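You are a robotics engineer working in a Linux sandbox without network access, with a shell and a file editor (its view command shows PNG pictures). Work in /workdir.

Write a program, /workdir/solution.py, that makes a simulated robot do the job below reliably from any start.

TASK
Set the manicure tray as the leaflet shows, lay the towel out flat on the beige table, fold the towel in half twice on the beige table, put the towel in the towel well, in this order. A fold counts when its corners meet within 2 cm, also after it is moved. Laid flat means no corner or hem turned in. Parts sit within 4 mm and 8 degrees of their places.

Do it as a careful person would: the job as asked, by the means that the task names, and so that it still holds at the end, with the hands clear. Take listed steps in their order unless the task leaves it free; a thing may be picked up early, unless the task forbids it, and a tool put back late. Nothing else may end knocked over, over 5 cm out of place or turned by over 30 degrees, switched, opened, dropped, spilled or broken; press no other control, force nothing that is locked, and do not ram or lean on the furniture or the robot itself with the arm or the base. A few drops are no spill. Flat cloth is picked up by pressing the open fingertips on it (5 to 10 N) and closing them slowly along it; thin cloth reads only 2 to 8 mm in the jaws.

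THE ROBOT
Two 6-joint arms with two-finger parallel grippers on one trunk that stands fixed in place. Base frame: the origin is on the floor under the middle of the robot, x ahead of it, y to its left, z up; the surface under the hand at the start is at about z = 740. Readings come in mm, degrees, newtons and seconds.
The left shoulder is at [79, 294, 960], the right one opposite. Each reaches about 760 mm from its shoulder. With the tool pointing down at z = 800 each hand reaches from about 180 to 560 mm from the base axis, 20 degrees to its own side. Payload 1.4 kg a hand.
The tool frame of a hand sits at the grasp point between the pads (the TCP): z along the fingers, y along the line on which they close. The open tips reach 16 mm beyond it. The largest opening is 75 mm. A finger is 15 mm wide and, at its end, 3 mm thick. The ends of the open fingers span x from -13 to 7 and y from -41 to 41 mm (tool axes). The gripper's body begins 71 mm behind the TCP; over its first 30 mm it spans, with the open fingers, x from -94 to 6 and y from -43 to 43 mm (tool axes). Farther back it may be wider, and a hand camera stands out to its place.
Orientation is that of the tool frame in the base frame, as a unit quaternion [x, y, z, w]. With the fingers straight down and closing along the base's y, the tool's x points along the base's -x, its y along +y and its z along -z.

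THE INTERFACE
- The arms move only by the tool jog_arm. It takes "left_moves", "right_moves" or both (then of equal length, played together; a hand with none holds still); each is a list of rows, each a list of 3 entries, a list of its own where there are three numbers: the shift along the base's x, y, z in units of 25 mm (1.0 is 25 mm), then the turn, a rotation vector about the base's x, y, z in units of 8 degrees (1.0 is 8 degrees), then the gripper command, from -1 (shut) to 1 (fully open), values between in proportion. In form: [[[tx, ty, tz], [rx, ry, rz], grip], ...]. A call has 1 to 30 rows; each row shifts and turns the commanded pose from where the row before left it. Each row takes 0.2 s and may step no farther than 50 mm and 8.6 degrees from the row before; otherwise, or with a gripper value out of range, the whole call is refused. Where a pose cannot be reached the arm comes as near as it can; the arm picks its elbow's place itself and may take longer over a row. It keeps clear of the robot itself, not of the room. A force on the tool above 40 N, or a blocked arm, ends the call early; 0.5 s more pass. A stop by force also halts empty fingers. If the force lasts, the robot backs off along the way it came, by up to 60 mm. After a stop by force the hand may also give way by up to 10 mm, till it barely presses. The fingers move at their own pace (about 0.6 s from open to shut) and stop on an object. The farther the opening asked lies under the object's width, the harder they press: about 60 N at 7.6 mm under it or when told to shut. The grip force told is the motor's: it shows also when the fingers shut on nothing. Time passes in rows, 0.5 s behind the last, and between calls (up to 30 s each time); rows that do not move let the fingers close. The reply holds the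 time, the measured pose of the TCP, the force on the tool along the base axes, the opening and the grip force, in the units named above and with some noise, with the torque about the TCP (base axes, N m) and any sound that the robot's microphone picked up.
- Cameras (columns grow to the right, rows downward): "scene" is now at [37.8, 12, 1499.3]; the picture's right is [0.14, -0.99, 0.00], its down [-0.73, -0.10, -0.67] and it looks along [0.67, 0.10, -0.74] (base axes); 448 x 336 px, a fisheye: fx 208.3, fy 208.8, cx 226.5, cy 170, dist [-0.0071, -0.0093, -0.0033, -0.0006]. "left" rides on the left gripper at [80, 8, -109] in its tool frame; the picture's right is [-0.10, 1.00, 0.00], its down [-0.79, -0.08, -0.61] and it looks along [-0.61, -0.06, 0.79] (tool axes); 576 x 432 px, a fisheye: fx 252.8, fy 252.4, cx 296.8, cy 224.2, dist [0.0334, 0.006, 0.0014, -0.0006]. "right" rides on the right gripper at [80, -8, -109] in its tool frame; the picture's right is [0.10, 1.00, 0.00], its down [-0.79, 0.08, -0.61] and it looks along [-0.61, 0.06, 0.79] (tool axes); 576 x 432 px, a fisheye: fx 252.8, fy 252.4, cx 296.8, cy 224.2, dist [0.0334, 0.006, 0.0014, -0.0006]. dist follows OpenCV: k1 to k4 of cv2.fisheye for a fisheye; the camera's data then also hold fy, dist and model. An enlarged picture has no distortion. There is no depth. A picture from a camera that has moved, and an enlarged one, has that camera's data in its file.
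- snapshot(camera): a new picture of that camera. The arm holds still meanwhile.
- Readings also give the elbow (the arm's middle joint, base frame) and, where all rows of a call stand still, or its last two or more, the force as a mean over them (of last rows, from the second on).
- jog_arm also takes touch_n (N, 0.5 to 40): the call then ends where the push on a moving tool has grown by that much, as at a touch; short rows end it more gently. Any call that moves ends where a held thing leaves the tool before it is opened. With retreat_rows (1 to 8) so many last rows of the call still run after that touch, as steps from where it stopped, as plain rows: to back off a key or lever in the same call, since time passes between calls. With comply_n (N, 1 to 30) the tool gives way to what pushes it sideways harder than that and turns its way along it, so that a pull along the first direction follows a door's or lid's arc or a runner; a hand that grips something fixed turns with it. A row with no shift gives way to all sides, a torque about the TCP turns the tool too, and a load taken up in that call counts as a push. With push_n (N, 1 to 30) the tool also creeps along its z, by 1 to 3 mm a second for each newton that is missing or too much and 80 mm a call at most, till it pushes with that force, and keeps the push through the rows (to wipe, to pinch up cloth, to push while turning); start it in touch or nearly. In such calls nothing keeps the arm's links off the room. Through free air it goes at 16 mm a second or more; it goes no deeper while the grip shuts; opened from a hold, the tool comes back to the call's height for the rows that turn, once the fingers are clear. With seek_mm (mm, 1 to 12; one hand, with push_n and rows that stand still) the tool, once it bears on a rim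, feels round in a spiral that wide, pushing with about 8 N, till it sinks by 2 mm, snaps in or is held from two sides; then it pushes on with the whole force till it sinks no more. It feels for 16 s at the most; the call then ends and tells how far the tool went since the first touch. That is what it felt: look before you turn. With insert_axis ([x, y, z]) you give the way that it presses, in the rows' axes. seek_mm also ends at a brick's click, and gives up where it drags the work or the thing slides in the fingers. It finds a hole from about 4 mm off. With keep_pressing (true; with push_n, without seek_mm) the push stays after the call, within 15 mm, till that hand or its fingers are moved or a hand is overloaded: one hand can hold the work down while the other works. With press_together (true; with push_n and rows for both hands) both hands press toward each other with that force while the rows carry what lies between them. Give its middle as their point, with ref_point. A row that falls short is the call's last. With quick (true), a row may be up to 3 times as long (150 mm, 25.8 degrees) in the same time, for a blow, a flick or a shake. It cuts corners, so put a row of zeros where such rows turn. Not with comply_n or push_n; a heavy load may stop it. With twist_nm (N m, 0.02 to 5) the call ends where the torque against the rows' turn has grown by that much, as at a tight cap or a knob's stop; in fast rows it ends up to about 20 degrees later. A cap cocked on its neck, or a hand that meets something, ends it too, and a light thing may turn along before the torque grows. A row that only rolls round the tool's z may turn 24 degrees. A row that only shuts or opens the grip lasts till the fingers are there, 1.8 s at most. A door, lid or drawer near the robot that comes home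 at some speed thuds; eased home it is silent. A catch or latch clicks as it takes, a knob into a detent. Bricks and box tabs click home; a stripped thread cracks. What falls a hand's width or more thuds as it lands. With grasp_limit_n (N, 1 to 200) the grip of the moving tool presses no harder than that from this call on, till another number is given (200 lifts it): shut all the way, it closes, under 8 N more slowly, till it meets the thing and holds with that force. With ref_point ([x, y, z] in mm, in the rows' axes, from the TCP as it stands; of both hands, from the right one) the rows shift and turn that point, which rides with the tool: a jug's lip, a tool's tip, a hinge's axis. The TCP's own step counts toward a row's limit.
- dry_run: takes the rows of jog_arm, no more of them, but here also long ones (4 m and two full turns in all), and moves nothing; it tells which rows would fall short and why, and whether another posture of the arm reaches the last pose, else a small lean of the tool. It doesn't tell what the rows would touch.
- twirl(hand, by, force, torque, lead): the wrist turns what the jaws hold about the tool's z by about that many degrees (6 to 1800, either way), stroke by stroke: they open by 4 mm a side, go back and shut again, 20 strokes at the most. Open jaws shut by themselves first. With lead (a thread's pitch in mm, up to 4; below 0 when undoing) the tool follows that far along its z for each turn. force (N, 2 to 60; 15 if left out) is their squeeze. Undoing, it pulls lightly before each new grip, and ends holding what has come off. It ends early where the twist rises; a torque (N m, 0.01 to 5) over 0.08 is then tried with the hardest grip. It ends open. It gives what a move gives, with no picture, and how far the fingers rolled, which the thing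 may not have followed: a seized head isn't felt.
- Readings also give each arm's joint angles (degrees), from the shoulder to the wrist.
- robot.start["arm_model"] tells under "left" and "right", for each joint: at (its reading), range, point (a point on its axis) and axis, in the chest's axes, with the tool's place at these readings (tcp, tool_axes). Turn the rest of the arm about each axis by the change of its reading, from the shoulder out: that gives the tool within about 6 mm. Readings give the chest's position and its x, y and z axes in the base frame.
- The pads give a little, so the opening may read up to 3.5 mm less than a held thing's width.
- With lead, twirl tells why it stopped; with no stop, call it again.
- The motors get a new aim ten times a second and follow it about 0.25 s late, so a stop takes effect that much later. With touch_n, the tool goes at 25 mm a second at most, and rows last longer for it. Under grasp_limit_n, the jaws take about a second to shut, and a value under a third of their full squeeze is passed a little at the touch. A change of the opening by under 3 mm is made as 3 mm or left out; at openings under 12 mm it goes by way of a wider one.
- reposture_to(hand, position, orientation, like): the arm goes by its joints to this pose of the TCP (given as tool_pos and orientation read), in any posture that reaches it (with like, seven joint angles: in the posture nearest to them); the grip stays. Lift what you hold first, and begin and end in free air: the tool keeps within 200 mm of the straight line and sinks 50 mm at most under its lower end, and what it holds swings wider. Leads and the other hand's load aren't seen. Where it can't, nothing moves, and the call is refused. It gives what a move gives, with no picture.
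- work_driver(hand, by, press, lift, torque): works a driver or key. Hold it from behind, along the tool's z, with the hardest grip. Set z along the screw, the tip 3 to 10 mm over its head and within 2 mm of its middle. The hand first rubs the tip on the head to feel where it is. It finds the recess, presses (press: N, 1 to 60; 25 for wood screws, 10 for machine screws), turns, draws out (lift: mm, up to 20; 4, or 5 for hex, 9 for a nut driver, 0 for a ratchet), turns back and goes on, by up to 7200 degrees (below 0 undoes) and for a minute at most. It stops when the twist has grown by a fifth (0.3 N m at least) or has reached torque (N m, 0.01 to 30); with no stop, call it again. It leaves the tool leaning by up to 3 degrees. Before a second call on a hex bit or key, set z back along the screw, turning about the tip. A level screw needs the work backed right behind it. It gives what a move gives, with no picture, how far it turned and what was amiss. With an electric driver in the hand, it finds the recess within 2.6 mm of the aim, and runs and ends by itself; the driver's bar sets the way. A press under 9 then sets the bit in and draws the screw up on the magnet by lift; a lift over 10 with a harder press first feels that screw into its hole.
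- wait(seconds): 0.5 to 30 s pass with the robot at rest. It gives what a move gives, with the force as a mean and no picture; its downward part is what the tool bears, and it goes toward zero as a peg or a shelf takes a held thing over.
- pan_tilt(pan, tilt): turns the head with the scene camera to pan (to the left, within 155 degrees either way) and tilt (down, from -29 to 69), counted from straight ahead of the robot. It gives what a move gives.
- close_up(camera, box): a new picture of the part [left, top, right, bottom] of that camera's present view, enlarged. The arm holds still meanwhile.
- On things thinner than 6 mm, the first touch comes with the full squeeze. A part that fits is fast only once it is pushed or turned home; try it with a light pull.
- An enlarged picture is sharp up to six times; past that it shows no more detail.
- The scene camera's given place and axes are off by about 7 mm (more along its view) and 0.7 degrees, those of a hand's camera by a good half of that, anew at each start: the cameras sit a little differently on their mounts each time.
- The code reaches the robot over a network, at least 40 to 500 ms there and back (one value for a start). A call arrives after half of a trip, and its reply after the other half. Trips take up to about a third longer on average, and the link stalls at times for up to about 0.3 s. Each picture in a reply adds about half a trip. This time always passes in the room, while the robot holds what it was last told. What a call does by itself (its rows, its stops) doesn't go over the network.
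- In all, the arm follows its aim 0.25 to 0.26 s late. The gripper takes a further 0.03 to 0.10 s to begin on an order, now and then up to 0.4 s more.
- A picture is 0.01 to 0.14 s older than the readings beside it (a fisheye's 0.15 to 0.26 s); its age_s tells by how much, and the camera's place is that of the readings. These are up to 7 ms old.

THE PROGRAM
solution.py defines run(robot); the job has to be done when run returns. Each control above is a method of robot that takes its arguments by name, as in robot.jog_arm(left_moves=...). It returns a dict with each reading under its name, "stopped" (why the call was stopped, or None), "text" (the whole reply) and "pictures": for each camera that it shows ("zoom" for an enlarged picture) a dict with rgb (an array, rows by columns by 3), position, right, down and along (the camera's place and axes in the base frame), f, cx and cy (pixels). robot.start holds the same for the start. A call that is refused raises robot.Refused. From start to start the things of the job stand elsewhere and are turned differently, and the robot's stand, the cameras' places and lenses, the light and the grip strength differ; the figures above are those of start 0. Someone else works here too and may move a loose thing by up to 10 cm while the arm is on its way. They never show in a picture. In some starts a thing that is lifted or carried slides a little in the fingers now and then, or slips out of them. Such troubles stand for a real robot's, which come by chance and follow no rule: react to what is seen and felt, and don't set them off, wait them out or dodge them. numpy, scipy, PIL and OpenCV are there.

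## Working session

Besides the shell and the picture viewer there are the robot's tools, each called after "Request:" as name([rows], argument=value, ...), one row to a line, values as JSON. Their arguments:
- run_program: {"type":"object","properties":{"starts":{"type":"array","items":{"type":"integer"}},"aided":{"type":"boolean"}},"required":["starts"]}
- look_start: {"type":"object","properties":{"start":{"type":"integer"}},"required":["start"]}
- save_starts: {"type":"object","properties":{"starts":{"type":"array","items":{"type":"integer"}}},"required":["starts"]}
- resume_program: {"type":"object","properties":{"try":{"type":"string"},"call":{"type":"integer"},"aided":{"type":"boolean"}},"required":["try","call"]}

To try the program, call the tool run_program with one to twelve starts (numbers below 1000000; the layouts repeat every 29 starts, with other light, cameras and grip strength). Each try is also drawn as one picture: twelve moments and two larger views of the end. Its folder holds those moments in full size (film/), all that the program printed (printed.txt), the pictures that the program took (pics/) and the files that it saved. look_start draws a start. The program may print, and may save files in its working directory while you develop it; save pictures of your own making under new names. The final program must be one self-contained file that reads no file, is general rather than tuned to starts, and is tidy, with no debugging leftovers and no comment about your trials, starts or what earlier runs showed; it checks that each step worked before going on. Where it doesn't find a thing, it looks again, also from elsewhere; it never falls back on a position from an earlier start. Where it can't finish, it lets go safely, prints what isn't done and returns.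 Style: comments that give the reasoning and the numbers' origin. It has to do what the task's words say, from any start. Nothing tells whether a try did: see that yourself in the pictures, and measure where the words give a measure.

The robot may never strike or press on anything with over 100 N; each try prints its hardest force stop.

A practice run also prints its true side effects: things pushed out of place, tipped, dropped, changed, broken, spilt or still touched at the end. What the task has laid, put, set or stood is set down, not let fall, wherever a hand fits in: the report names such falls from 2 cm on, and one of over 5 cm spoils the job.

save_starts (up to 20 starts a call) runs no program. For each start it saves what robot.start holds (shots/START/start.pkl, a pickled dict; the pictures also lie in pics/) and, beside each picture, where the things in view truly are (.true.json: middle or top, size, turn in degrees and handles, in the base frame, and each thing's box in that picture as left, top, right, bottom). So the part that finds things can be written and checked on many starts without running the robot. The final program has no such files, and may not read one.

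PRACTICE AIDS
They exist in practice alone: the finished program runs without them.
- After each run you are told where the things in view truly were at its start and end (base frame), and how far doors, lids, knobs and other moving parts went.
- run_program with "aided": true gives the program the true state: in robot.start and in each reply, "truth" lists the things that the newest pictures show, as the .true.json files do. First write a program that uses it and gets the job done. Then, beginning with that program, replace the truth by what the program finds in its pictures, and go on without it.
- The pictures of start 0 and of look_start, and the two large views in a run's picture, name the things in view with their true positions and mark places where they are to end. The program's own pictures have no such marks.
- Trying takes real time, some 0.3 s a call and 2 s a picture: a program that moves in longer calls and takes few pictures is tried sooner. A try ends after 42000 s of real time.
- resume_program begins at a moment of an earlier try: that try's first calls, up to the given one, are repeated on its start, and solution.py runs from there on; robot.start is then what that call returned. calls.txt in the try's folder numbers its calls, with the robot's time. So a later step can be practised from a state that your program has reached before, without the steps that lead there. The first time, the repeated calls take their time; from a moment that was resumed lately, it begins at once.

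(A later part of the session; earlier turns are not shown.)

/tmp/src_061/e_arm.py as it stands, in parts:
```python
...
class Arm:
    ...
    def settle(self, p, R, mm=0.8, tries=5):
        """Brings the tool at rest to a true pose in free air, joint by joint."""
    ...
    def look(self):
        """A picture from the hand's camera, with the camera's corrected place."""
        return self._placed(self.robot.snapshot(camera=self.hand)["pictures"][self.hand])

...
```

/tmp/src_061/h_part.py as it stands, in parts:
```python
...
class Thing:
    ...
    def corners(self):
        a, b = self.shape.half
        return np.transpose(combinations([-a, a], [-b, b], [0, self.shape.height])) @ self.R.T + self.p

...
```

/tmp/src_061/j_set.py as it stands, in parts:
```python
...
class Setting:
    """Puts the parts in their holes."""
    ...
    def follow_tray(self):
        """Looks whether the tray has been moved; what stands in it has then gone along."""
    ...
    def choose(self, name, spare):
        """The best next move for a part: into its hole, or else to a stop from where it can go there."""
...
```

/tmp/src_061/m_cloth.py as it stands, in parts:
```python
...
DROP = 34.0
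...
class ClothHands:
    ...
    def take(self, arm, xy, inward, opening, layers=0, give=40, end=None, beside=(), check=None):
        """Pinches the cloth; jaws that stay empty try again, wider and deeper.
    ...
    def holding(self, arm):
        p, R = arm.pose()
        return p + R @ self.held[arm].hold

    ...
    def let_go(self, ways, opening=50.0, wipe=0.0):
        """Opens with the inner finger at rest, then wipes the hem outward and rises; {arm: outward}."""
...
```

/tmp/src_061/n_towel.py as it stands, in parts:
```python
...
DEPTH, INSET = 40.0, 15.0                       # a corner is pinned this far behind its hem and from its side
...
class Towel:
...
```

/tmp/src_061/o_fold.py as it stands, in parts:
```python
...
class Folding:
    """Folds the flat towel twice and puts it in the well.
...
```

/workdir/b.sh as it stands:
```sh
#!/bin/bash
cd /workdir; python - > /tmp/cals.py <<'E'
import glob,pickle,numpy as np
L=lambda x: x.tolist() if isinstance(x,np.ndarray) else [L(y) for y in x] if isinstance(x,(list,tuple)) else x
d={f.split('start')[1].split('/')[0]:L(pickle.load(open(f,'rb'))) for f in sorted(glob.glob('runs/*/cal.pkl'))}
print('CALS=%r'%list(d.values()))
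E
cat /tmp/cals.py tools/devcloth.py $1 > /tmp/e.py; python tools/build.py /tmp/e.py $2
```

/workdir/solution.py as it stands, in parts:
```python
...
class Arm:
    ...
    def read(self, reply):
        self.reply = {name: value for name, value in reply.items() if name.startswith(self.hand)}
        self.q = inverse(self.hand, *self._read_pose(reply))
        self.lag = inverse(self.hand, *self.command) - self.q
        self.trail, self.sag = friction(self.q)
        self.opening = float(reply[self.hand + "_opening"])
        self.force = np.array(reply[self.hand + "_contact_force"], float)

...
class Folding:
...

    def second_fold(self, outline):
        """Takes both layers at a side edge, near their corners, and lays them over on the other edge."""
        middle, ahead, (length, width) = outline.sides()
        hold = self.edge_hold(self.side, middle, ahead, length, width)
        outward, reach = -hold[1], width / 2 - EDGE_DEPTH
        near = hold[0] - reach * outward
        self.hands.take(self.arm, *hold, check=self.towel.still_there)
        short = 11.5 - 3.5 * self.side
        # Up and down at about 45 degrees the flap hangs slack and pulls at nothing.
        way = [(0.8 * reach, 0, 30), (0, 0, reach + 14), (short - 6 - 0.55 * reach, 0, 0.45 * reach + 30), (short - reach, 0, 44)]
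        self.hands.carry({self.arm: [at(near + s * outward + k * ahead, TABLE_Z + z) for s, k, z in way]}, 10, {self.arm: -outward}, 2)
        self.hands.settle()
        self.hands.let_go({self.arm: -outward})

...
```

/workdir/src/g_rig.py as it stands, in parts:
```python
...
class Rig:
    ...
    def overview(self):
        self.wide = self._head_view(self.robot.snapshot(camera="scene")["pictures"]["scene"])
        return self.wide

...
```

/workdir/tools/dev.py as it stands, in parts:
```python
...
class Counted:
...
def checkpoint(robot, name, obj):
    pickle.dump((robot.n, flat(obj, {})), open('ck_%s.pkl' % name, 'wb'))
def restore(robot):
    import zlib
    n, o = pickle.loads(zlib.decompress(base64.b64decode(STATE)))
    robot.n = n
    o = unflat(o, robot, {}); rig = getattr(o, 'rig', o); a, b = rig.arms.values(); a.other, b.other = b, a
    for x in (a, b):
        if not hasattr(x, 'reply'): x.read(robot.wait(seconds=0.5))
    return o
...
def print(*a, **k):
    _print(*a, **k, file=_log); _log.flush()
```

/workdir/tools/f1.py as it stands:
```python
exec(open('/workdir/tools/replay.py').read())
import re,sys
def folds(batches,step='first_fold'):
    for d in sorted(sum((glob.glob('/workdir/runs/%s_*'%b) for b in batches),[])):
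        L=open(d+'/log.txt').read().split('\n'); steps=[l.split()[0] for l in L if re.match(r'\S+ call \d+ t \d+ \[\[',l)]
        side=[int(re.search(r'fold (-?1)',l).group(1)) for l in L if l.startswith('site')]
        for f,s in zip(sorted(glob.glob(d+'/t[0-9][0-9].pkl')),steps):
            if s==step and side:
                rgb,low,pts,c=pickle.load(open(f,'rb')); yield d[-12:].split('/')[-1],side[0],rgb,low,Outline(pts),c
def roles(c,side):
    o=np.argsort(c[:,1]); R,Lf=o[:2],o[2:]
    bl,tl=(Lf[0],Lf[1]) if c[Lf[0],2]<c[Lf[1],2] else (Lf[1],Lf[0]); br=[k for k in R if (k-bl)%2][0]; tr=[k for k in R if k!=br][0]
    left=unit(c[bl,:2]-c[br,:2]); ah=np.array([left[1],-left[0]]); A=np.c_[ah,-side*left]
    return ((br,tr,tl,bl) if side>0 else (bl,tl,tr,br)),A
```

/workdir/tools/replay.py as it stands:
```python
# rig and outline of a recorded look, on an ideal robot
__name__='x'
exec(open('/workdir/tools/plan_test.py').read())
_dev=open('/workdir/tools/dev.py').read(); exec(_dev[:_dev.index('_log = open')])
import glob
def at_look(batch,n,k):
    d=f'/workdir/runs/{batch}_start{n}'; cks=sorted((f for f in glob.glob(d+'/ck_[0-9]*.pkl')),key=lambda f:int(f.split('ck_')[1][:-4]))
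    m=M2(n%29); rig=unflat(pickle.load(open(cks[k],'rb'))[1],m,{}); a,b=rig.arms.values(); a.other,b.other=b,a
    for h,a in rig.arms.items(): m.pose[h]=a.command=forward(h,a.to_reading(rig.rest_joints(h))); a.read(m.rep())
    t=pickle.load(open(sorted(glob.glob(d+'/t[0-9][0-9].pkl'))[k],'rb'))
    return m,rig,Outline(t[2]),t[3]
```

View /workdir/v/m.png

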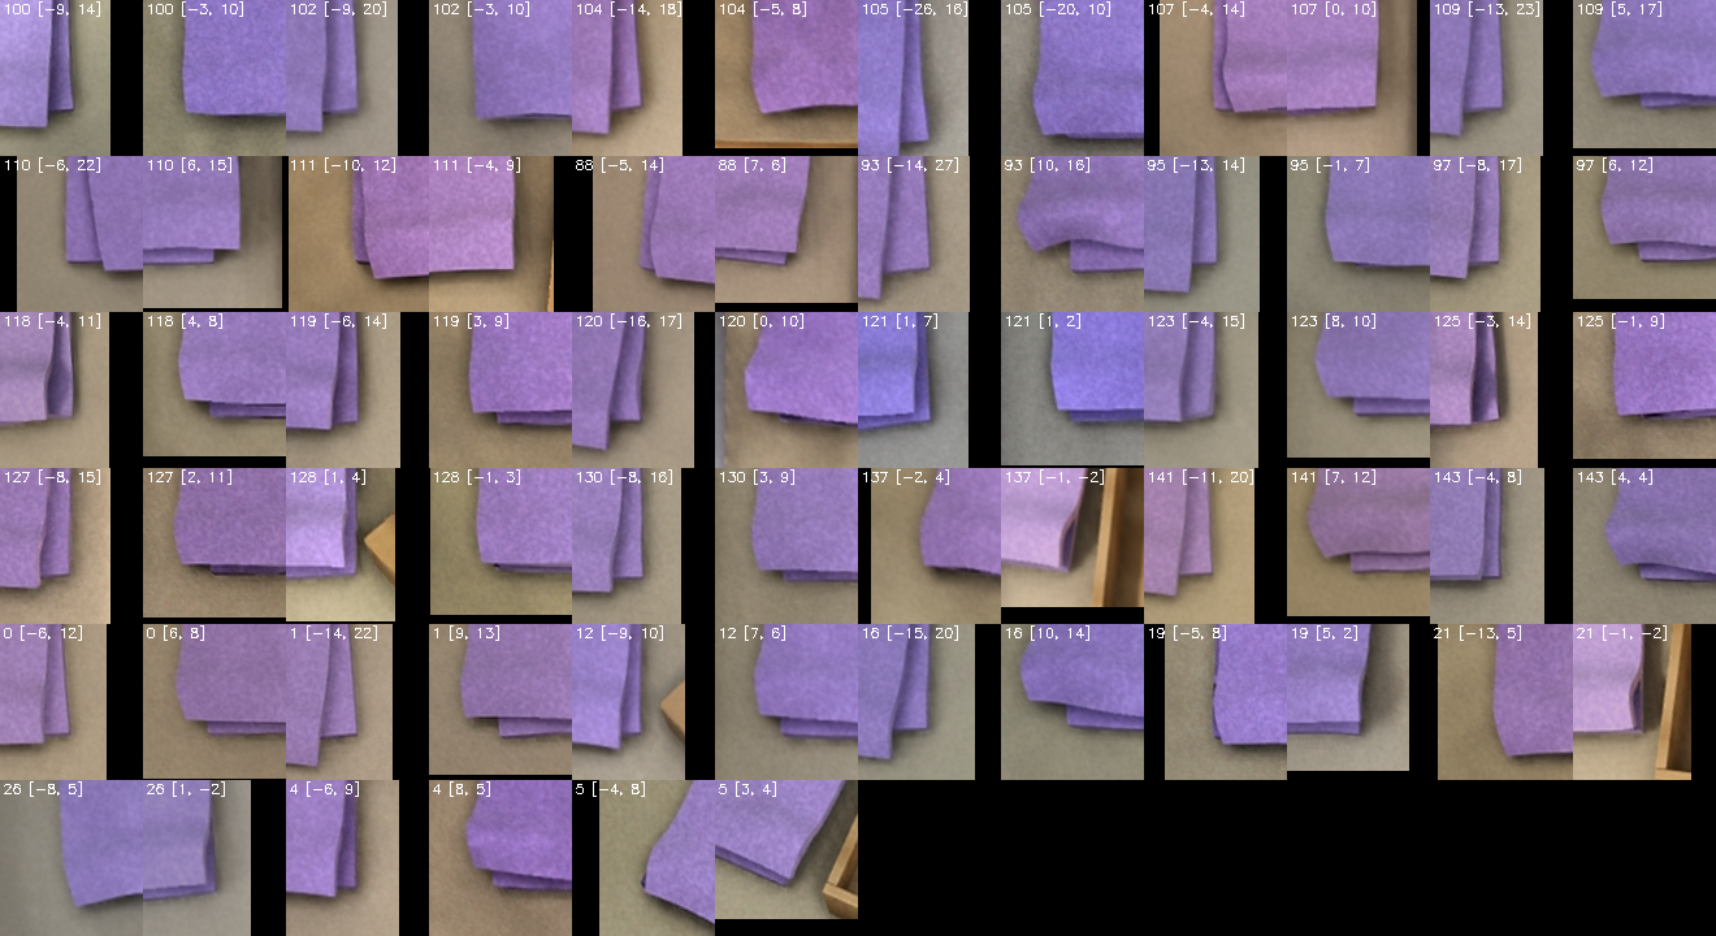

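```bash
cd /workdir && cat exp27.py; sed -n 1,35p tools/dev.py; sed -n 58,100p tools/dev.py; cat tools/build.py; cat src/e_arm.py | sed -n 95,287p; for s in 1 16 12 26; do ls runs/061_start$s/ck_*; grep -E "^(lay_flat|first_fold|smooth)" runs/061_start$s/log.txt | cut -c1-40; done
```

```text
def run(robot):
    robot=Counted(robot); rig=restore(robot); T=Towel(rig); o=T.look()
    step,args=T.next_step(o,[T.draw_corner,T.lay_diagonal],False); print(step.__name__,args)
    global drive
    d=drive
    def drive(plans,**k):
        d(plans,**k)
        if T.hands.held and T.left.opening<35 or getattr(T,'was',0):
            T.was=1
            for i in range(5 if T.left.pose()[0][2]>1100 and T.hands.held else 1):
                film(rig,'%.1f'%robot.t); print('t %.1f'%robot.t,T.left.pose()[0].round(),T.left.opening,corners(robot,rig).round().astype(int).tolist())
    step(*args); rig.rest_both()


# ---- development only
import pickle, base64, sys
np.set_printoptions(precision=1, suppress=True, linewidth=170)
class Counted:
    def __init__(s, robot, n=0):
        s._r = robot; s.n = n; s.start = robot.start; s.Refused = robot.Refused; s.truth = {}; s.t=0
        s._note(robot.start)
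    def _note(s, r):
        for t in (r.get('truth') or []): s.truth[t['name']] = t
        s.t = r.get('time_s', s.t)
    def __getattr__(s, name):
        if name.startswith('_'): raise AttributeError(name)
        def f(**kw):
            s.n += 1
            r = getattr(s._r, name)(**kw); s._note(r); s.last = r
            return r
        return f
class _P(pickle.Pickler):
    def persistent_id(s, o): return 'robot' if isinstance(o, Counted) else None
    def reducer_override(s, o):
        if type(o).__module__ not in ('builtins', 'numpy') and not isinstance(o, type) and type(o).__name__ in globals() and hasattr(o, '__dict__'):
            return (str, ('',)) if False else NotImplemented
        return NotImplemented
def flat(o, memo):
    if isinstance(o, Counted): return ('@robot',)
    if id(o) in memo: return ('@ref', id(o))
    if type(o).__name__ in globals() and hasattr(o, '__dict__'):
        memo[id(o)] = o
        return ('@obj', type(o).__name__, id(o), {k: flat(v, memo) for k, v in o.__dict__.items() if not callable(v)})
    if isinstance(o, dict): return ('@dict', [(flat(k, memo), flat(v, memo)) for k, v in o.items()])
    if isinstance(o, list): return [flat(v, memo) for v in o]
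    if isinstance(o, tuple): return ('@tup', [flat(v, memo) for v in o])
    return o
_log = open('log.txt', 'w')
_print = print
def print(*a, **k):
    _print(*a, **k, file=_log); _log.flush()
import sys,glob,zlib,base64
# build.py experiment.py [checkpoint.pkl]
s=''.join(open(f).read() for f in sorted(glob.glob('/workdir/src/[a-y]_*.py')))+open('/workdir/tools/dev.py').read()
s+='\nSTATE=%r\n'%(base64.b64encode(zlib.compress(open(sys.argv[2],'rb').read())) if len(sys.argv)>2 else None)
s+=open(sys.argv[1]).read()
compile(s,'solution.py','exec')
open('/workdir/solution.py','w').write(s)
import symtable,builtins
top=symtable.symtable(s,'s','exec'); names={x.get_name() for x in top.get_symbols() if x.is_assigned() or x.is_imported() or x.is_namespace()}|set(dir(builtins))
def walk(t):
    for x in t.get_symbols():
        if x.is_global() and x.is_referenced() and x.get_name() not in names: print('UNDEFINED',x.get_name(),'in',t.get_name())
    for c in t.get_children(): walk(c)
walk(top)
            if "left the tool" not in why or min(arm.opening for arm in arms) < EMPTY:
                raise Trouble("the arm stopped: %s" % why)
            count = int(re.search(r"row (\d+)", why).group(1))
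        todo = steps[count:]


def allowed(ways):
    """Whether the robot's self-check passes these runs of true joint angles, {arm: joints}."""
    moves = {}
    for arm, joints in ways.items():
        picks = np.linspace(0, len(joints) - 1, min(len(joints), 30)).round().astype(int)
        moves[arm.hand + "_moves"] = jog_rows(arm.command, [(forward(arm.hand, arm.to_reading(joints[k])), arm.grip) for k in picks])
    try:
        return "would meet" not in arm.robot.dry_run(**moves)["text"]
    except arm.robot.Refused:
        return True


def jog_rows(pose, steps):
    rows = []
    for (p, R), grip in steps:
        rows.append([((p - pose[0]) / 25).tolist(), (np.degrees(rotvec(R @ pose[1].T)) / 8).tolist(), grip])
        pose = p, R
    return rows


class Arm:
    """Moves one arm through true poses, making up for its reading errors and its friction."""

    def __init__(self, robot, hand):
        self.robot, self.hand, self.other = robot, hand, None
        self.set_fix(CORRECTION_START.copy())
        self.grip = 1.0
        self.load = np.zeros((0, 4))            # spheres (tool axes, radius) over what it carries
        self.command = self._read_pose(robot.start)
        self.lead = np.zeros(6)                 # how far the command leads each joint, as a share of its friction
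        self.read(robot.start)
        view = View(robot.start["pictures"][hand])
        p, R = self.command
        self.mount = R.T @ (view.p - p), R.T @ view.R

    def set_fix(self, fix):
        self.fix, self.foot = fix, footing(self.hand, fix)

    def _read_pose(self, reply):
        return (np.array(reply[self.hand + "_tool_pos"], float),
                Rotation.from_quat(reply[self.hand + "_orientation"]).as_matrix())

    def read(self, reply):
        self.reply = {name: value for name, value in reply.items() if name.startswith(self.hand)}
        self.q = inverse(self.hand, *self._read_pose(reply))
        self.lag = inverse(self.hand, *self.command) - self.q
        self.trail, self.sag = friction(self.q)
        self.opening = float(reply[self.hand + "_opening"])
        self.force = np.array(reply[self.hand + "_contact_force"], float)

    def resume(self, reply):
        """A stop of either arm leaves both commands unknown; gives the present pose as a new one."""
        self.command, self.lead = self._read_pose(reply), np.zeros(6)
        try:
            reply = self.robot.reposture_to(hand=self.hand, position=self.command[0].tolist(),
                                            orientation=list(reply[self.hand + "_orientation"]),
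                                            like=list(reply[self.hand + "_joint angles"]))
        except self.robot.Refused:
            pass
        self.read(reply)

    @property
    def lean(self):
        """Which way each joint's play is taken up, from -1 to 1."""
        return np.clip((self.lag - self.sag) / (0.5 * self.trail), -1, 1)

    def joints(self):
        return corrected_joints(self.q, self.lean, self.fix)

    def forward(self, q):
        p, axes = forward(self.hand, np.asarray(q))
        return p @ self.foot[0].T + self.foot[1], self.foot[0] @ axes

    def inverse(self, p, axes):
        return inverse(self.hand, (p - self.foot[1]) @ self.foot[0], self.foot[0].T @ axes)

    def pose(self):
        return self.forward(self.joints())

    def heading(self, p):
        return math.degrees(math.atan2(p[1] - 300.0 * SIDE[self.hand], p[0] - 60.0))

    def camera_in_tool(self, fix=None):
        fix = self.fix if fix is None else fix
        return self.mount[0] + fix[23:26], rot(np.radians(fix[26:29])) @ self.mount[1]

    def to_reading(self, q_true, lean=0.0):
        return q_true - (corrected_joints(q_true, lean, self.fix) - q_true)

    def margin(self, q):
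        """Degrees left to the nearest joint limit at true joint angles, less for poses out of reach."""
        return joint_margin(q - self.fix[:6])

    def commands(self, joints, start=None):
        """Commands that lead each joint through true angles by most of its friction lag."""
        out, last = [], self.joints() if start is None else start
        for q in joints:
            moving = np.abs(q - last) > 0.04
            self.lead, last = np.where(moving, 0.85 * np.sign(q - last), self.lead), np.where(moving, q, last)
            trail, sag = friction(q)
            out.append(np.clip(self.to_reading(q, self.lead) + sag + self.lead * trail, JOINT_LOW + [1, 1, 20, 1, 1, 1], JOINT_HIGH - 1))
        return out

    def play(self, joints, opening=None, still=1, **options):
        commands = self.commands(joints)
        commands += commands[-1:] * still
        drive({self: (commands, [self.grip if opening is None else grip_for(opening)] * len(commands))}, **options)

    def solve(self, poses):
        joints = self.inverse(*map(np.array, zip(*poses)))
        if self.margin(joints).min() < -2:
            raise NoWay("a pose on the way is out of reach")
        return list(joints)

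    def through(self, poses, step=25.0, turn=6.0, opening=None, still=1, **options):
        """Straight lines from where the tool is through true poses; step is mm a row."""
        self.play(self.solve(line([self.pose()] + list(poses), step, turn)), opening, still, **options)

    def curve(self, corners, step=35.0, start=None):
        """Joint angles on straight lines in joint space, easing in and out."""
        joints, last = [], self.joints() if start is None else start
        for q in corners:
            mm, deg = pose_gap(forward(self.hand, last), forward(self.hand, q))
            n = int(1.3 * max(mm / step, deg / 7.0, np.abs(q - last).max() / 8.0)) + 1
            joints += [last + (q - last) * (k - 0.08 * math.sin(2 * math.pi * k)) for k in np.arange(1, n + 1) / n]
            last = q
        return joints

    def swing(self, corners, opening=None, step=35.0):
        self.play(self.curve(corners, step), opening)

    def settle(self, p, R, mm=0.8, tries=5):
        """Brings the tool at rest to a true pose in free air, joint by joint."""
        want = self.solve([(p, R)])[0]
        for _ in range(tries):
            far, deg = pose_gap(self.pose(), (p, R))
            if far < mm and deg < 0.6 * mm:
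                break
            miss = want - self.joints()
            # A joint that is already pulled the right way needs only the missing
            # angle; one that has to turn back must cross its dead band first.
            pull = (self.lag - self.sag) / self.trail
            there = np.abs(miss) < np.array([0.05, 0.05, 0.06, 0.12, 0.15, 0.25])
            self.lead = np.where(there, 0.7 * pull, np.where(pull * np.sign(miss) > 0.5, pull, 0.7 * np.sign(miss)))
            drive({self: ([self.q + np.where(there, 0.0, miss) + self.sag + self.lead * self.trail] * 2, [self.grip] * 2)})
        return pose_gap(self.pose(), (p, R))[0]

    def pressing(self, force):
        """How far each joint's command must run ahead to push with this force at the fingertips."""
        q = self.joints()
        p, R = self.forward(q + np.vstack([np.zeros(6), 0.01 * np.eye(6)]))
        tips = p + R[..., 2] * TIP
        torque = (tips[1:] - tips[0]) @ np.asarray(force, float) / math.radians(0.01) / 1000
        return np.degrees(torque / STIFFNESS)

    def jaws(self, opening, rows=2, **options):
        """Sets the opening in mm while the arm holds still."""
        self.grip = grip_for(opening)
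        still = [[[0, 0, 0], [0, 0, 0], self.grip]] * rows
        self.read(self.robot.jog_arm(**{self.hand + "_moves": still}, **options))
        return self.opening

    def _placed(self, pic):
        view = View(pic)
        p, R = self.pose()
        mount_p, mount_R = self.camera_in_tool()
        view.p, view.R = p + R @ mount_p, R @ mount_R
        return view

    def look(self):
        """A picture from the hand's camera, with the camera's corrected place."""
        return self._placed(self.robot.snapshot(camera=self.hand)["pictures"][self.hand])

    def look_closely(self, view, points, border=12):
        """An enlarged picture of the part of a view that holds these points."""
        box = box_around(view, points, border, 96)
        return self._placed(self.robot.close_up(camera=self.hand, box=box)["pictures"]["zoom"])


def box_around(view, points, border, least):
    """A square box inside the picture; least is the side at which enlarging stays sharp."""
    px = view.project(points)
    low, high = px.min(0), px.max(0)
    size = np.array(view.rgb.shape[1::-1], float)
    half = min(max((high - low).max() / 2 + border, least / 2), size.min() / 2 - 1)
    middle = np.clip((low + high) / 2, half, size - half - 1)
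    return [int(round(v)) for v in np.r_[middle - half, middle + half]]
runs/061_start1/ck_124.pkl
runs/061_start1/ck_140.pkl
runs/061_start1/ck_159.pkl
runs/061_start1/ck_17.pkl
runs/061_start1/ck_49.pkl
runs/061_start1/ck_83.pkl
lay_flat call 83 t 170 [[265, 367, 745],
first_fold call 124 t 253 [[317, 404, 75
runs/061_start16/ck_126.pkl
runs/061_start16/ck_144.pkl
runs/061_start16/ck_162.pkl
runs/061_start16/ck_17.pkl
runs/061_start16/ck_50.pkl
runs/061_start16/ck_85.pkl
lay_flat call 85 t 182 [[250, 443, 750],
first_fold call 126 t 263 [[331, 469, 75
runs/061_start12/ck_100.pkl
runs/061_start12/ck_139.pkl
runs/061_start12/ck_155.pkl
runs/061_start12/ck_173.pkl
runs/061_start12/ck_33.pkl
runs/061_start12/ck_63.pkl
lay_flat call 100 t 188 [[265, 420, 745]
first_fold call 139 t 271 [[402, 431, 75
runs/061_start26/ck_121.pkl
runs/061_start26/ck_138.pkl
runs/061_start26/ck_156.pkl
runs/061_start26/ck_17.pkl
runs/061_start26/ck_47.pkl
runs/061_start26/ck_83.pkl
lay_flat call 83 t 201 [[258, 446, 748],
first_fold call 121 t 296 [[297, 424, 74
```

```bash
cd /workdir && sed -i 's/^class Rig:\n    """Both/&/' src/g_rig.py && cat > exp31.py <<'E'
VAR=dict(slack=1.0,order=None,drop=34.0)
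def offs(robot,F,tag):
    F.rig.overview(); c=corners(robot,F.rig); A=np.c_[F.landed.ahead,F.landed.left]
    print(tag,((c[:,:2]-F.landed.origin)@A).round(1).tolist(),c[:,2].round().tolist(),[(a.hand[0],((F.hands.holding(a)[:2]-F.landed.origin)@A).round(1).tolist(),a.force.round(1).tolist()) for a in F.hands.held])
def ending(robot,F):
    hem,landed,T,H=F.hem,F.landed,F.towel,F.hands; R,L=T.right,T.left
    print(VAR,'span %.1f'%hem.span,'cmd %.1f'%(hem.across[L]-hem.across[R]))
    offs(robot,F,'before')
    if VAR['slack'] is not None:
        d=(hem.across[L]-hem.across[R]-hem.span+VAR['slack'])/2; hem.across={R:hem.across[R]+d,L:hem.across[L]-d}
    Towel.carry_hem(T,hem,[(166,130),(104,86),(DEPTH-2,VAR['drop'])],10,1,site=landed); H.settle(); offs(robot,F,'at let')
    for group in ([[R,L]] if not VAR['order'] else [[R],[L]] if VAR['order']=='r' else [[L],[R]]):
        H.let_go({a:-landed.ahead for a in group}); offs(robot,F,'after')
    raise SystemError
def run(robot):
    robot=Counted(robot); o=restore(robot)
    try:
        if isinstance(o,Folding): return ending(robot,o)
        rig=o; rig.table=None; S=Setting(rig); S.follow_tray=lambda:None; F=Folding(S); T=F.towel; F.follow_tray(); ch=T.carry_hem; take=T.hands.carry
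        def carry(*a,**k):
            if len(T.hands.held)==2 and not hasattr(F,'span'): F.span=np.linalg.norm(T.hands.holding(T.left)-T.hands.holding(T.right))
            return take(*a,**k)
        def carry_hem(hem,way,*a,site=None,**k):
            if way[-1][1]!=DROP: return ch(hem,way,*a,site=site,**k)
            hem.span=F.span; F.hem,F.landed=hem,site; checkpoint(robot,'r%d'%robot.n,F); ending(robot,F)
        T.carry_hem=carry_hem; T.hands.carry=carry
        step,args=F.choose(T.look(),[T.turn_over,T.lay_flat]); step(*args)
    except SystemError: pass
E
./b.sh exp31.py runs/061_start1/ck_83.pkl
```

```text
(no output)
```

Request:
resume_program(try="061_start1", call=83, aided=true)

```text
start 1: the program ran to its end; ended at 245 s after 35 calls; force stops 0; side effects: none; picture: runs/062_start1/film.png
truly, at the start (base frame, mm): manicure tray middle [385.0, -49.0, 752.0], turned -91.0 degrees; hand lotion bottle middle [468.0, -427.0, 758.0], turned 4.0 degrees; cleanser bottle middle [348.0, -471.0, 782.0], turned -127.0 degrees; shine block middle [304.0, -408.0, 782.0], turned -79.0 degrees; salon file middle [524.0, -246.0, 805.0], turned -88.0 degrees; soaking cup middle [529.0, -316.0, 769.0], turned 127.0 degrees; cuticle cream jar middle [515.0, -491.0, 762.0], turned 22.0 degrees; dappen pot middle [458.0, -296.0, 766.0], turned -3.0 degrees; cuticle pusher middle [379.0, -332.0, 806.0], turned -88.0 degrees; towel middle [475.0, 195.0, 764.0], its own corners [[572.0, 256.0, 744.0], [485.0, 208.0, 743.0], [319.0, 156.0, 749.0], [517.0, 267.0, 763.0]], 25% lying open; beige table top [627.0, -440.0, 740.0], turned -90.0 degrees; towel well top [324.0, -47.0, 746.0], turned -91.0 degrees; manicure board middle [413.0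, -290.0, 754.0], turned -88.0 degrees
truly, at the end (base frame, mm): manicure tray middle [385.0, -49.0, 752.0], turned -91.0 degrees; hand lotion bottle middle [468.0, -427.0, 758.0], turned 4.0 degrees; cleanser bottle middle [348.0, -471.0, 782.0], turned -127.0 degrees; shine block middle [304.0, -408.0, 782.0], turned -79.0 degrees; salon file middle [524.0, -246.0, 805.0], turned -88.0 degrees; soaking cup middle [529.0, -316.0, 769.0], turned 127.0 degrees; cuticle cream jar middle [515.0, -491.0, 762.0], turned 22.0 degrees; dappen pot middle [458.0, -296.0, 766.0], turned -3.0 degrees; cuticle pusher middle [379.0, -332.0, 806.0], turned -88.0 degrees; towel middle [395.0, 270.0, 746.0], its own corners [[316.0, 400.0, 751.0], [315.0, 151.0, 744.0], [327.0, 133.0, 743.0], [307.0, 390.0, 743.0]], 53% lying open; beige table top [627.0, -440.0, 740.0], turned -90.0 degrees; towel well top [324.0, -47.0, 746.0], turned -91.0 degrees
```

```bash
cd /workdir; cat runs/062_start1/log.txt; ls runs/062_start1/ck*
```

```text
{'slack': 1.0, 'order': None, 'drop': 34.0} span 225.2 cmd 234.0
before [[187.2, 259.5], [176.8, 2.7], [9.5, -4.2], [-1.1, 253.4]] [874.0, 875.0, 743.0, 743.0] [('l', [187.9, 240.9], [9.8, -1.4, -0.7]), ('r', [177.0, 11.4], [-5.8, -5.9, -1.0])]
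at let [[37.3, 264.0], [38.1, 11.8], [9.5, -4.2], [-2.1, 253.4]] [781.0, 775.0, 743.0, 743.0] [('l', [39.7, 245.0], [0.6, -1.0, -3.0]), ('r', [36.8, 20.1], [-3.3, -4.3, 1.3])]
after [[7.2, 263.1], [-2.9, 14.3], [8.5, -4.1], [-2.1, 253.4]] [751.0, 744.0, 743.0, 743.0] []
runs/062_start1/ck_r108.pkl
```

```bash
cd /workdir && cat > var.sh <<'E'
#!/bin/bash
# var.sh 'dict(...)' ck
cd /workdir; sed -i "1s/.*/VAR=$1/" ${3:-exp31.py}; ./b.sh ${3:-exp31.py} $2
E
chmod +x var.sh; ./var.sh "dict(slack=-4.0,order=None,drop=34.0)" runs/062_start1/ck_r108.pkl
```

```text
(no output)
```

Request:
resume_program(try="062_start1", call=108, aided=true)

```text
start 1: the program ran to its end; ended at 244 s after 9 calls; force stops 0; side effects: none; picture: runs/063_start1/film.png
truly, at the start (base frame, mm): manicure tray middle [385.0, -49.0, 752.0], turned -91.0 degrees; hand lotion bottle middle [468.0, -427.0, 758.0], turned 4.0 degrees; cleanser bottle middle [348.0, -471.0, 782.0], turned -127.0 degrees; shine block middle [304.0, -408.0, 782.0], turned -79.0 degrees; salon file middle [524.0, -246.0, 805.0], turned -88.0 degrees; soaking cup middle [529.0, -316.0, 769.0], turned 127.0 degrees; cuticle cream jar middle [515.0, -491.0, 762.0], turned 22.0 degrees; dappen pot middle [458.0, -296.0, 766.0], turned -3.0 degrees; cuticle pusher middle [379.0, -332.0, 806.0], turned -88.0 degrees; towel middle [475.0, 195.0, 764.0], its own corners [[572.0, 256.0, 744.0], [485.0, 208.0, 743.0], [319.0, 156.0, 749.0], [517.0, 267.0, 763.0]], 25% lying open; beige table top [627.0, -440.0, 740.0], turned -90.0 degrees; towel well top [324.0, -47.0, 746.0], turned -91.0 degrees; manicure board middle [413.0, -290.0, 754.0], turned -88.0 degrees
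truly, at the end (base frame, mm): manicure tray middle [385.0, -49.0, 752.0], turned -91.0 degrees; hand lotion bottle middle [468.0, -427.0, 758.0], turned 4.0 degrees; cleanser bottle middle [348.0, -471.0, 782.0], turned -127.0 degrees; shine block middle [304.0, -408.0, 782.0], turned -79.0 degrees; cuticle cream jar middle [515.0, -491.0, 762.0], turned 22.0 degrees; towel middle [394.0, 270.0, 746.0], its own corners [[314.0, 401.0, 751.0], [315.0, 151.0, 744.0], [327.0, 133.0, 743.0], [307.0, 390.0, 743.0]], 53% lying open; beige table top [627.0, -440.0, 740.0], turned -90.0 degrees; towel well top [324.0, -47.0, 746.0], turned -91.0 degrees
```

```bash
cd /workdir; cat runs/063_start1/log.txt; ./var.sh "dict(slack=-4.0,order='r',drop=34.0)" runs/062_start1/ck_r108.pkl
```

```text
{'slack': -4.0, 'order': None, 'drop': 34.0} span 225.2 cmd 234.0
before [[187.2, 259.5], [176.8, 2.7], [9.5, -4.2], [-1.1, 253.4]] [874.0, 875.0, 743.0, 743.0] [('l', [187.9, 240.9], [9.8, -1.4, -0.7]), ('r', [177.0, 11.4], [-5.8, -5.9, -1.0])]
at let [[36.3, 265.0], [39.0, 10.8], [9.5, -4.2], [-2.1, 253.4]] [780.0, 776.0, 743.0, 743.0] [('l', [38.6, 246.1], [4.9, -1.4, -2.4]), ('r', [38.6, 19.1], [-4.5, -5.4, 0.8])]
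after [[5.3, 264.2], [-2.9, 14.3], [8.5, -4.1], [-2.1, 253.4]] [751.0, 744.0, 743.0, 743.0] []
```

Request:
resume_program(try="062_start1", call=108, aided=true)

```text
start 1: the program ran to its end; ended at 247 s after 11 calls; force stops 0; side effects: none; picture: runs/064_start1/film.png
truly, at the start (base frame, mm): manicure tray middle [385.0, -49.0, 752.0], turned -91.0 degrees; hand lotion bottle middle [468.0, -427.0, 758.0], turned 4.0 degrees; cleanser bottle middle [348.0, -471.0, 782.0], turned -127.0 degrees; shine block middle [304.0, -408.0, 782.0], turned -79.0 degrees; salon file middle [524.0, -246.0, 805.0], turned -88.0 degrees; soaking cup middle [529.0, -316.0, 769.0], turned 127.0 degrees; cuticle cream jar middle [515.0, -491.0, 762.0], turned 22.0 degrees; dappen pot middle [458.0, -296.0, 766.0], turned -3.0 degrees; cuticle pusher middle [379.0, -332.0, 806.0], turned -88.0 degrees; towel middle [475.0, 195.0, 764.0], its own corners [[572.0, 256.0, 744.0], [485.0, 208.0, 743.0], [319.0, 156.0, 749.0], [517.0, 267.0, 763.0]], 25% lying open; beige table top [627.0, -440.0, 740.0], turned -90.0 degrees; towel well top [324.0, -47.0, 746.0], turned -91.0 degrees; manicure board middle [413.0, -290.0, 754.0], turned -88.0 degrees
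truly, at the end (base frame, mm): manicure tray middle [385.0, -49.0, 752.0], turned -91.0 degrees; hand lotion bottle middle [468.0, -427.0, 758.0], turned 4.0 degrees; cleanser bottle middle [348.0, -471.0, 782.0], turned -127.0 degrees; shine block middle [304.0, -408.0, 782.0], turned -79.0 degrees; cuticle cream jar middle [515.0, -491.0, 762.0], turned 22.0 degrees; cuticle pusher middle [379.0, -332.0, 806.0], turned -88.0 degrees; towel middle [394.0, 270.0, 746.0], its own corners [[314.0, 402.0, 750.0], [313.0, 154.0, 743.0], [327.0, 133.0, 743.0], [307.0, 390.0, 743.0]], 53% lying open; beige table top [627.0, -440.0, 740.0], turned -90.0 degrees; towel well top [324.0, -47.0, 746.0], turned -91.0 degrees
```

```bash
cd /workdir; cat runs/064_start1/log.txt
```

```text
{'slack': -4.0, 'order': 'r', 'drop': 34.0} span 225.2 cmd 234.0
before [[187.2, 259.5], [176.8, 2.7], [9.5, -4.2], [-1.1, 253.4]] [874.0, 875.0, 743.0, 743.0] [('l', [187.9, 240.9], [9.8, -1.4, -0.7]), ('r', [177.0, 11.4], [-5.8, -5.9, -1.0])]
at let [[36.3, 265.0], [40.0, 9.7], [9.5, -4.2], [-2.1, 253.4]] [779.0, 777.0, 743.0, 743.0] [('l', [38.1, 246.3], [2.9, -1.3, -2.9]), ('r', [39.7, 17.5], [-4.6, -5.2, 0.5])]
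after [[35.3, 265.1], [-4.8, 17.4], [8.5, -4.1], [-2.1, 253.4]] [779.0, 743.0, 743.0, 743.0] [('l', [38.1, 246.3], [2.9, -1.3, -2.9])]
after [[5.3, 265.2], [-4.8, 17.4], [8.5, -4.1], [-2.1, 253.4]] [750.0, 743.0, 743.0, 743.0] []
```

```bash
cd /workdir && python tools/comp.py 060; for r in 060_start121 060_start128 060_start143 061_start4 060_start141 060_start137; do grep -B1 "^first_fold" runs/$r/log.txt | cut -c1-200 | head -1;  grep -E "^(lay_flat|smooth)" runs/$r/log.txt | cut -c1-200 | tail -1; done
```

```text
118 -1  | r y85 t30 6.1 pin[43,13] cor[4,10] hold[38,18] land[41,6] | l y89 t30 3.9 pin[44,-14] cor[4,-15] hold[40,-7] land[35,-14]
119 -1  | r y84 t30 4.1 pin[41,13] cor[-2,8] hold[34,17] land[40,3] | l y-83 t10 4.1 pin[41,-14] cor[1,-17] hold[37,-6] land[33,-15]
120 -1  | r y-269 t30 6.8 pin[40,12] cor[-1,4] hold[39,20] land[55,3] | l y89 t30 4.0 pin[41,-12] cor[3,-16] hold[38,-9] land[37,-19]
121 -1  | r y83 t30 6.7 pin[40,11] cor[3,10] hold[36,15] land[34,8] | l y89 t30 4.1 pin[42,-16] cor[1,-16] hold[38,-11] land[37,-13]
123 -1  | r y81 t38 5.9 pin[42,11] cor[4,10] hold[39,20] land[42,5] | l y73 t38 3.8 pin[45,-16] cor[6,-8] hold[47,-4] land[39,-14]
125 -1  | r y83 t38 3.9 pin[43,13] cor[1,10] hold[39,21] land[42,6] | l y-83 t20 4.2 pin[44,-14] cor[7,-20] hold[39,-8] land[40,-17]
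127 -1  | r y79 t38 6.7 pin[43,14] cor[2,10] hold[39,19] land[46,4] | l y81 t30 6.1 pin[43,-14] cor[6,-14] hold[39,-4] land[37,-15]
128 -1  | r y79 t30 7.1 pin[42,13] cor[7,13] hold[36,19] land[35,15] | l y86 t30 3.7 pin[45,-13] cor[4,-16] hold[38,-8] land[39,-11]
130 -1  | r y82 t30 3.8 pin[41,11] cor[1,9] hold[37,19] land[45,3] | l y86 t30 3.8 pin[40,-16] cor[-1,-16] hold[35,-8] land[32,-16]
137 +1  | r y83 t44 5.1 pin[44,11] cor[3,6] hold[45,6] land[46,4] | l y-268 t30 3.9 pin[47,-14] cor[13,-19] hold[43,-21] land[46,-16]
141 -1  | r y78 t30 3.6 pin[43,13] cor[2,6] hold[40,18] land[51,-1] | l y89 t30 4.0 pin[43,-14] cor[5,-18] hold[40,-6] land[33,-17]
143 -1  | r y84 t44 5.4 pin[41,14] cor[2,10] hold[37,22] land[41,14] | l y76 t30 3.6 pin[40,-15] cor[1,-11] hold[37,-9] land[33,-14]
  let ['r miss [3, 2, 0] slant 6 yaw 1', 'l miss [0, -4, -4] slant 10 yaw -0'] [[430, 141], [421, 372]] [[419, 388, 778], [428, 131, 776], [395, 124, 743], [382, 381, 745]]
lay_flat call 657 t 863 [[254, 376, 744], [254, 122, 744], [583, 112, 751], [591, 369, 743]] open 1.0 top 752.0 sides [253 329 257 337] area 875 rect [342. 261.]
  let ['r miss [0, 5, 6] slant 12 yaw -5', 'l miss [3, -3, -2] slant 10 yaw -1'] [[426, 186], [425, 415]] [[421, 431, 777], [419, 173, 769], [390, 168, 743], [387, 424, 745]]
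lay_flat call 663 t 975 [[260, 435, 743], [248, 186, 743], [580, 161, 748], [594, 417, 743]] open 1.0 top 749.0 sides [249 332 256 334] area 870 rect [342. 263.]
  let ['r miss [4, 7, 9] slant 2 yaw -0', 'l miss [-4, -10, -3] slant 5 yaw -1'] [[334, 280], [334, 504]] [[333, 515, 771], [332, 270, 802], [297, 260, 743], [297, 514, 743]]
smooth call 900 t 1324 [[319, 509, 743], [304, 270, 748], [638, 248, 748], [653, 497, 744]] open 0.99 top 759.0 sides [239 335 248 334] area 857 rect [344. 257.]
  let ['r miss [-4, -10, 1] slant 11 yaw 1', 'l miss [-1, -9, -5] slant 8 yaw -1'] [[364, 221], [371, 461]] [[369, 476, 775], [365, 219, 774], [329, 214, 743], [331, 472, 743]]
lay_flat call 86 t 177 [[244, 452, 743], [233, 202, 743], [541, 171, 743], [577, 427, 745]] open 0.98 top 758.0 sides [250 309 258 333] area 847 rect [340. 266.]
  let ['r miss [4, 4, 5] slant 2 yaw -0', 'l miss [0, -1, -3] slant 10 yaw -1'] [[378, 176], [368, 408]] [[362, 426, 776], [376, 170, 770], [339, 157, 743], [328, 414, 743]]
lay_flat call 678 t 1202 [[312, 421, 746], [276, 170, 744], [600, 119, 750], [644, 373, 747]] open 1.0 top 752.0 sides [253 327 257 335] area 879 rect [342. 263.]
  let ['r miss [3, 1, 4] slant 1 yaw 0', 'l miss [2, -4, -3] slant 1 yaw -0'] [[399, 222], [430, 451]] [[420, 472, 775], [395, 217, 776], [355, 222, 743], [391, 478, 744]]
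lay_flat call 712 t 996 [[247, 485, 743], [229, 234, 744], [562, 197, 746], [576, 454, 747]] open 1.0 top 751.0 sides [252 334 256 330] area 869 rect [341. 266.]
```

```bash
cd /workdir && grep -n "lower = Site" -B3 -A5 runs/060_start118/solution.py | cut -c1-200; cat > /tmp/t32.py <<'E'
exec(open('/workdir/tools/f1.py').read())
ims=[]
for name,side,rgb,low,o,c in folds(['060','061'],'second_fold'):
    im=np.ascontiguousarray(rgb.transpose(1,0,2)[::-1,::-1]); im=np.clip((im*(130/np.median(im))-130)*1.6+130,0,255).astype(np.uint8); h,w=im.shape[:2]
    px=lambda p:(int(w-1-(p[1]-low[1])/.7),int(h-1-(p[0]-low[0])/.7))
    for p in c: cv2.circle(im,px(p),1,(255,0,0),-1)
    im=im[-330:,:300]; im=np.pad(im,((0,330-im.shape[0]),(0,303-im.shape[1]),(0,0)))
    cv2.putText(im,'%s %d'%(name.split('start')[1],side),(2,12),0,.45,(255,255,255),1); ims.append(im)
ims=ims[:18]; ims+=[ims[0]*0]*(-len(ims)%6); cv2.imwrite('/workdir/v/m.png',np.vstack([np.hstack(ims[i:i+6]) for i in range(0,len(ims),6)])[...,::-1])
E
python /tmp/t32.py
```

```text
(no output)
```

View /workdir/v/m.png

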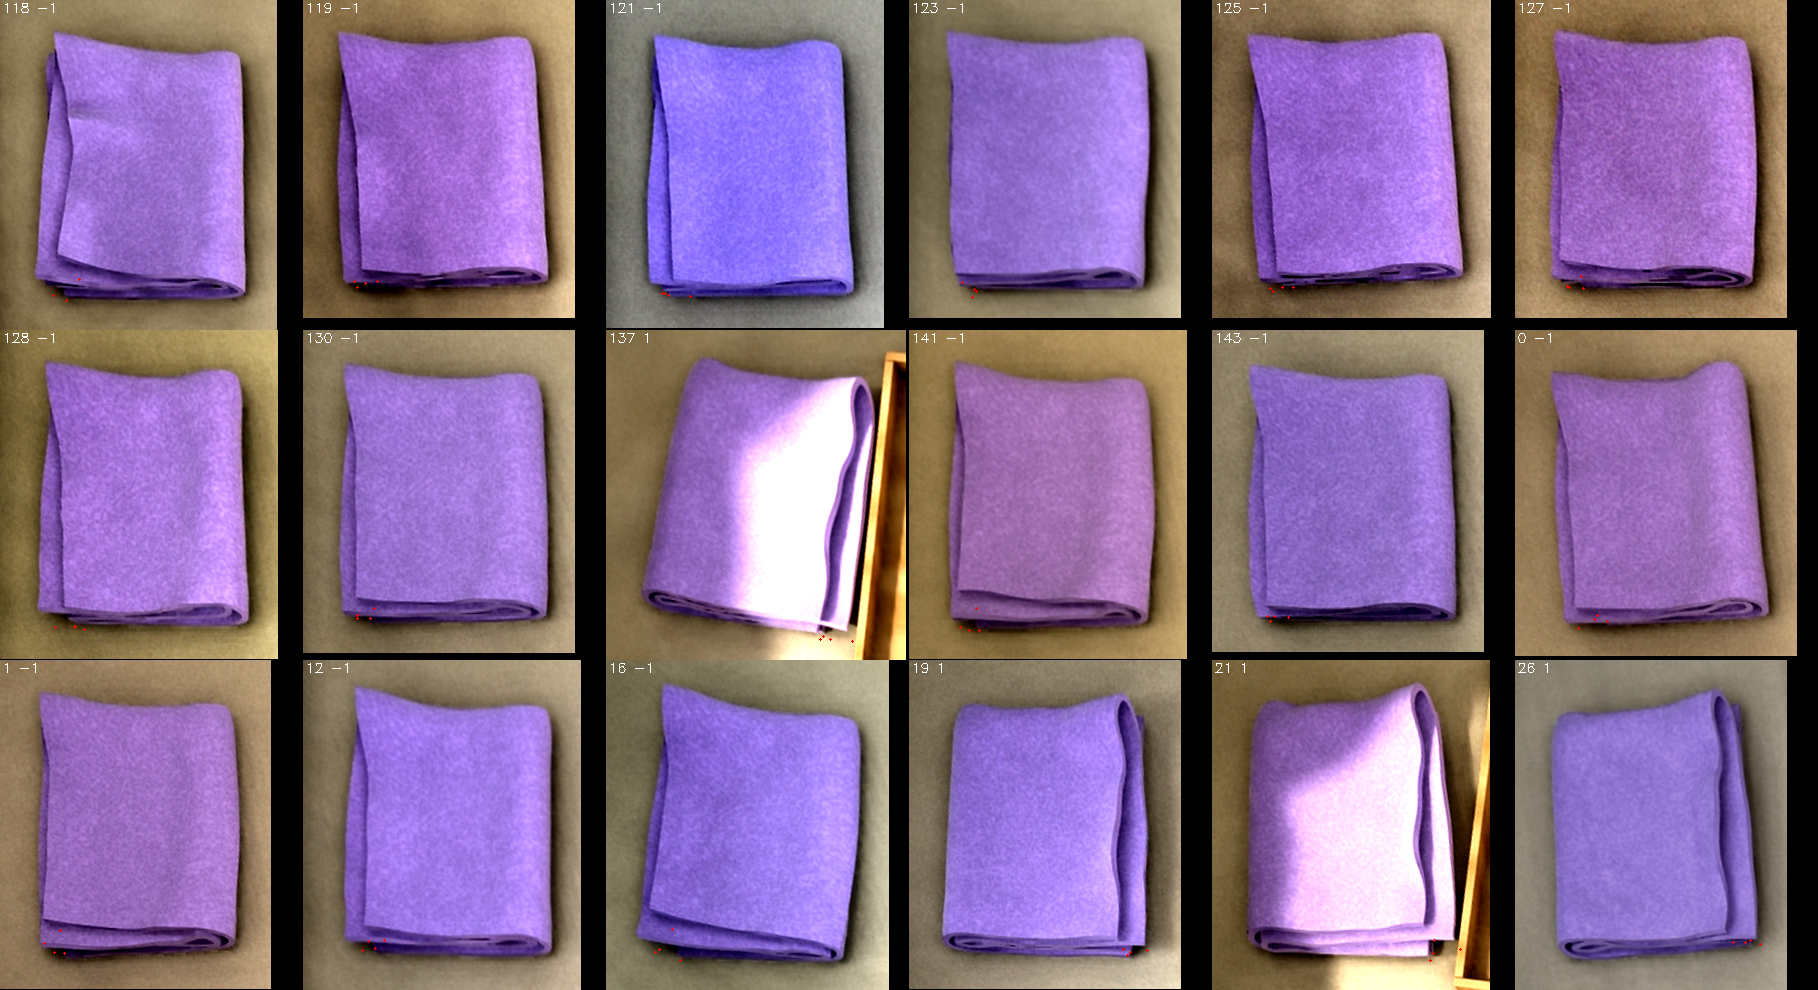

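```bash
cd /workdir && grep -rn "lower = Site" -A4 /tmp/src_059/o_fold.py | cut -c1-200; ls runs/060_start118 | head -3;  grep -n "Site(side.mean" -B2 -A3 runs/060_start118/solution.py | cut -c1-200; ./var.sh "dict(slack=-3.0,order='l',drop=34.0)" runs/062_start1/ck_r108.pkl
```

```text
calls.txt
ck_644.pkl
ck_676.pkl
```

Request:
resume_program(try="062_start1", call=108, aided=true)

```text
start 1: the program ran to its end; ended at 249 s after 12 calls; force stops 0; side effects: none; picture: runs/065_start1/film.png
truly, at the start (base frame, mm): manicure tray middle [385.0, -49.0, 752.0], turned -91.0 degrees; hand lotion bottle middle [468.0, -427.0, 758.0], turned 4.0 degrees; cleanser bottle middle [348.0, -471.0, 782.0], turned -127.0 degrees; shine block middle [304.0, -408.0, 782.0], turned -79.0 degrees; salon file middle [524.0, -246.0, 805.0], turned -88.0 degrees; soaking cup middle [529.0, -316.0, 769.0], turned 127.0 degrees; cuticle cream jar middle [515.0, -491.0, 762.0], turned 22.0 degrees; dappen pot middle [458.0, -296.0, 766.0], turned -3.0 degrees; cuticle pusher middle [379.0, -332.0, 806.0], turned -88.0 degrees; towel middle [475.0, 195.0, 764.0], its own corners [[572.0, 256.0, 744.0], [485.0, 208.0, 743.0], [319.0, 156.0, 749.0], [517.0, 267.0, 763.0]], 25% lying open; beige table top [627.0, -440.0, 740.0], turned -90.0 degrees; towel well top [324.0, -47.0, 746.0], turned -91.0 degrees; manicure board middle [413.0, -290.0, 754.0], turned -88.0 degrees
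truly, at the end (base frame, mm): manicure tray middle [385.0, -49.0, 752.0], turned -91.0 degrees; hand lotion bottle middle [468.0, -427.0, 758.0], turned 4.0 degrees; cleanser bottle middle [348.0, -471.0, 782.0], turned -127.0 degrees; shine block middle [304.0, -408.0, 782.0], turned -79.0 degrees; cuticle cream jar middle [515.0, -491.0, 762.0], turned 22.0 degrees; cuticle pusher middle [379.0, -332.0, 806.0], turned -88.0 degrees; towel middle [394.0, 269.0, 746.0], its own corners [[310.0, 397.0, 750.0], [315.0, 148.0, 744.0], [327.0, 133.0, 743.0], [307.0, 390.0, 743.0]], 53% lying open; beige table top [627.0, -440.0, 740.0], turned -90.0 degrees; towel well top [324.0, -47.0, 746.0], turned -91.0 degrees
```

```bash
cd /workdir && tail -3 runs/065_start1/log.txt; ./var.sh "dict(slack=-3.0,order=None,drop=22.0)" runs/062_start1/ck_r108.pkl
```

```text
at let [[37.3, 265.0], [38.9, 7.8], [8.5, -4.1], [-2.1, 253.4]] [780.0, 775.0, 743.0, 743.0] [('l', [39.7, 246.5], [-0.1, -1.9, -3.7]), ('r', [37.5, 16.3], [-4.3, -5.7, 1.4])]
after [[1.1, 259.3], [37.9, 7.8], [8.5, -4.1], [-2.1, 253.4]] [750.0, 775.0, 743.0, 743.0] [('r', [37.5, 16.3], [-4.3, -5.7, 1.4])]
after [[1.1, 260.3], [-3.0, 11.3], [8.5, -4.1], [-2.1, 253.4]] [750.0, 744.0, 743.0, 743.0] []
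```

Request:
resume_program(try="062_start1", call=108, aided=true)

```text
start 1: the program ran to its end; ended at 245 s after 10 calls; force stops 0; side effects: none; picture: runs/066_start1/film.png
truly, at the start (base frame, mm): manicure tray middle [385.0, -49.0, 752.0], turned -91.0 degrees; hand lotion bottle middle [468.0, -427.0, 758.0], turned 4.0 degrees; cleanser bottle middle [348.0, -471.0, 782.0], turned -127.0 degrees; shine block middle [304.0, -408.0, 782.0], turned -79.0 degrees; salon file middle [524.0, -246.0, 805.0], turned -88.0 degrees; soaking cup middle [529.0, -316.0, 769.0], turned 127.0 degrees; cuticle cream jar middle [515.0, -491.0, 762.0], turned 22.0 degrees; dappen pot middle [458.0, -296.0, 766.0], turned -3.0 degrees; cuticle pusher middle [379.0, -332.0, 806.0], turned -88.0 degrees; towel middle [475.0, 195.0, 764.0], its own corners [[572.0, 256.0, 744.0], [485.0, 208.0, 743.0], [319.0, 156.0, 749.0], [517.0, 267.0, 763.0]], 25% lying open; beige table top [627.0, -440.0, 740.0], turned -90.0 degrees; towel well top [324.0, -47.0, 746.0], turned -91.0 degrees; manicure board middle [413.0, -290.0, 754.0], turned -88.0 degrees
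truly, at the end (base frame, mm): manicure tray middle [385.0, -49.0, 752.0], turned -91.0 degrees; hand lotion bottle middle [468.0, -427.0, 758.0], turned 4.0 degrees; cleanser bottle middle [348.0, -471.0, 782.0], turned -127.0 degrees; shine block middle [304.0, -408.0, 782.0], turned -79.0 degrees; cuticle cream jar middle [515.0, -491.0, 762.0], turned 22.0 degrees; cuticle pusher middle [379.0, -332.0, 806.0], turned -88.0 degrees; towel middle [397.0, 270.0, 747.0], its own corners [[325.0, 400.0, 754.0], [322.0, 152.0, 750.0], [326.0, 133.0, 743.0], [307.0, 390.0, 743.0]], 52% lying open; beige table top [627.0, -440.0, 740.0], turned -90.0 degrees; towel well top [324.0, -47.0, 746.0], turned -91.0 degrees
```

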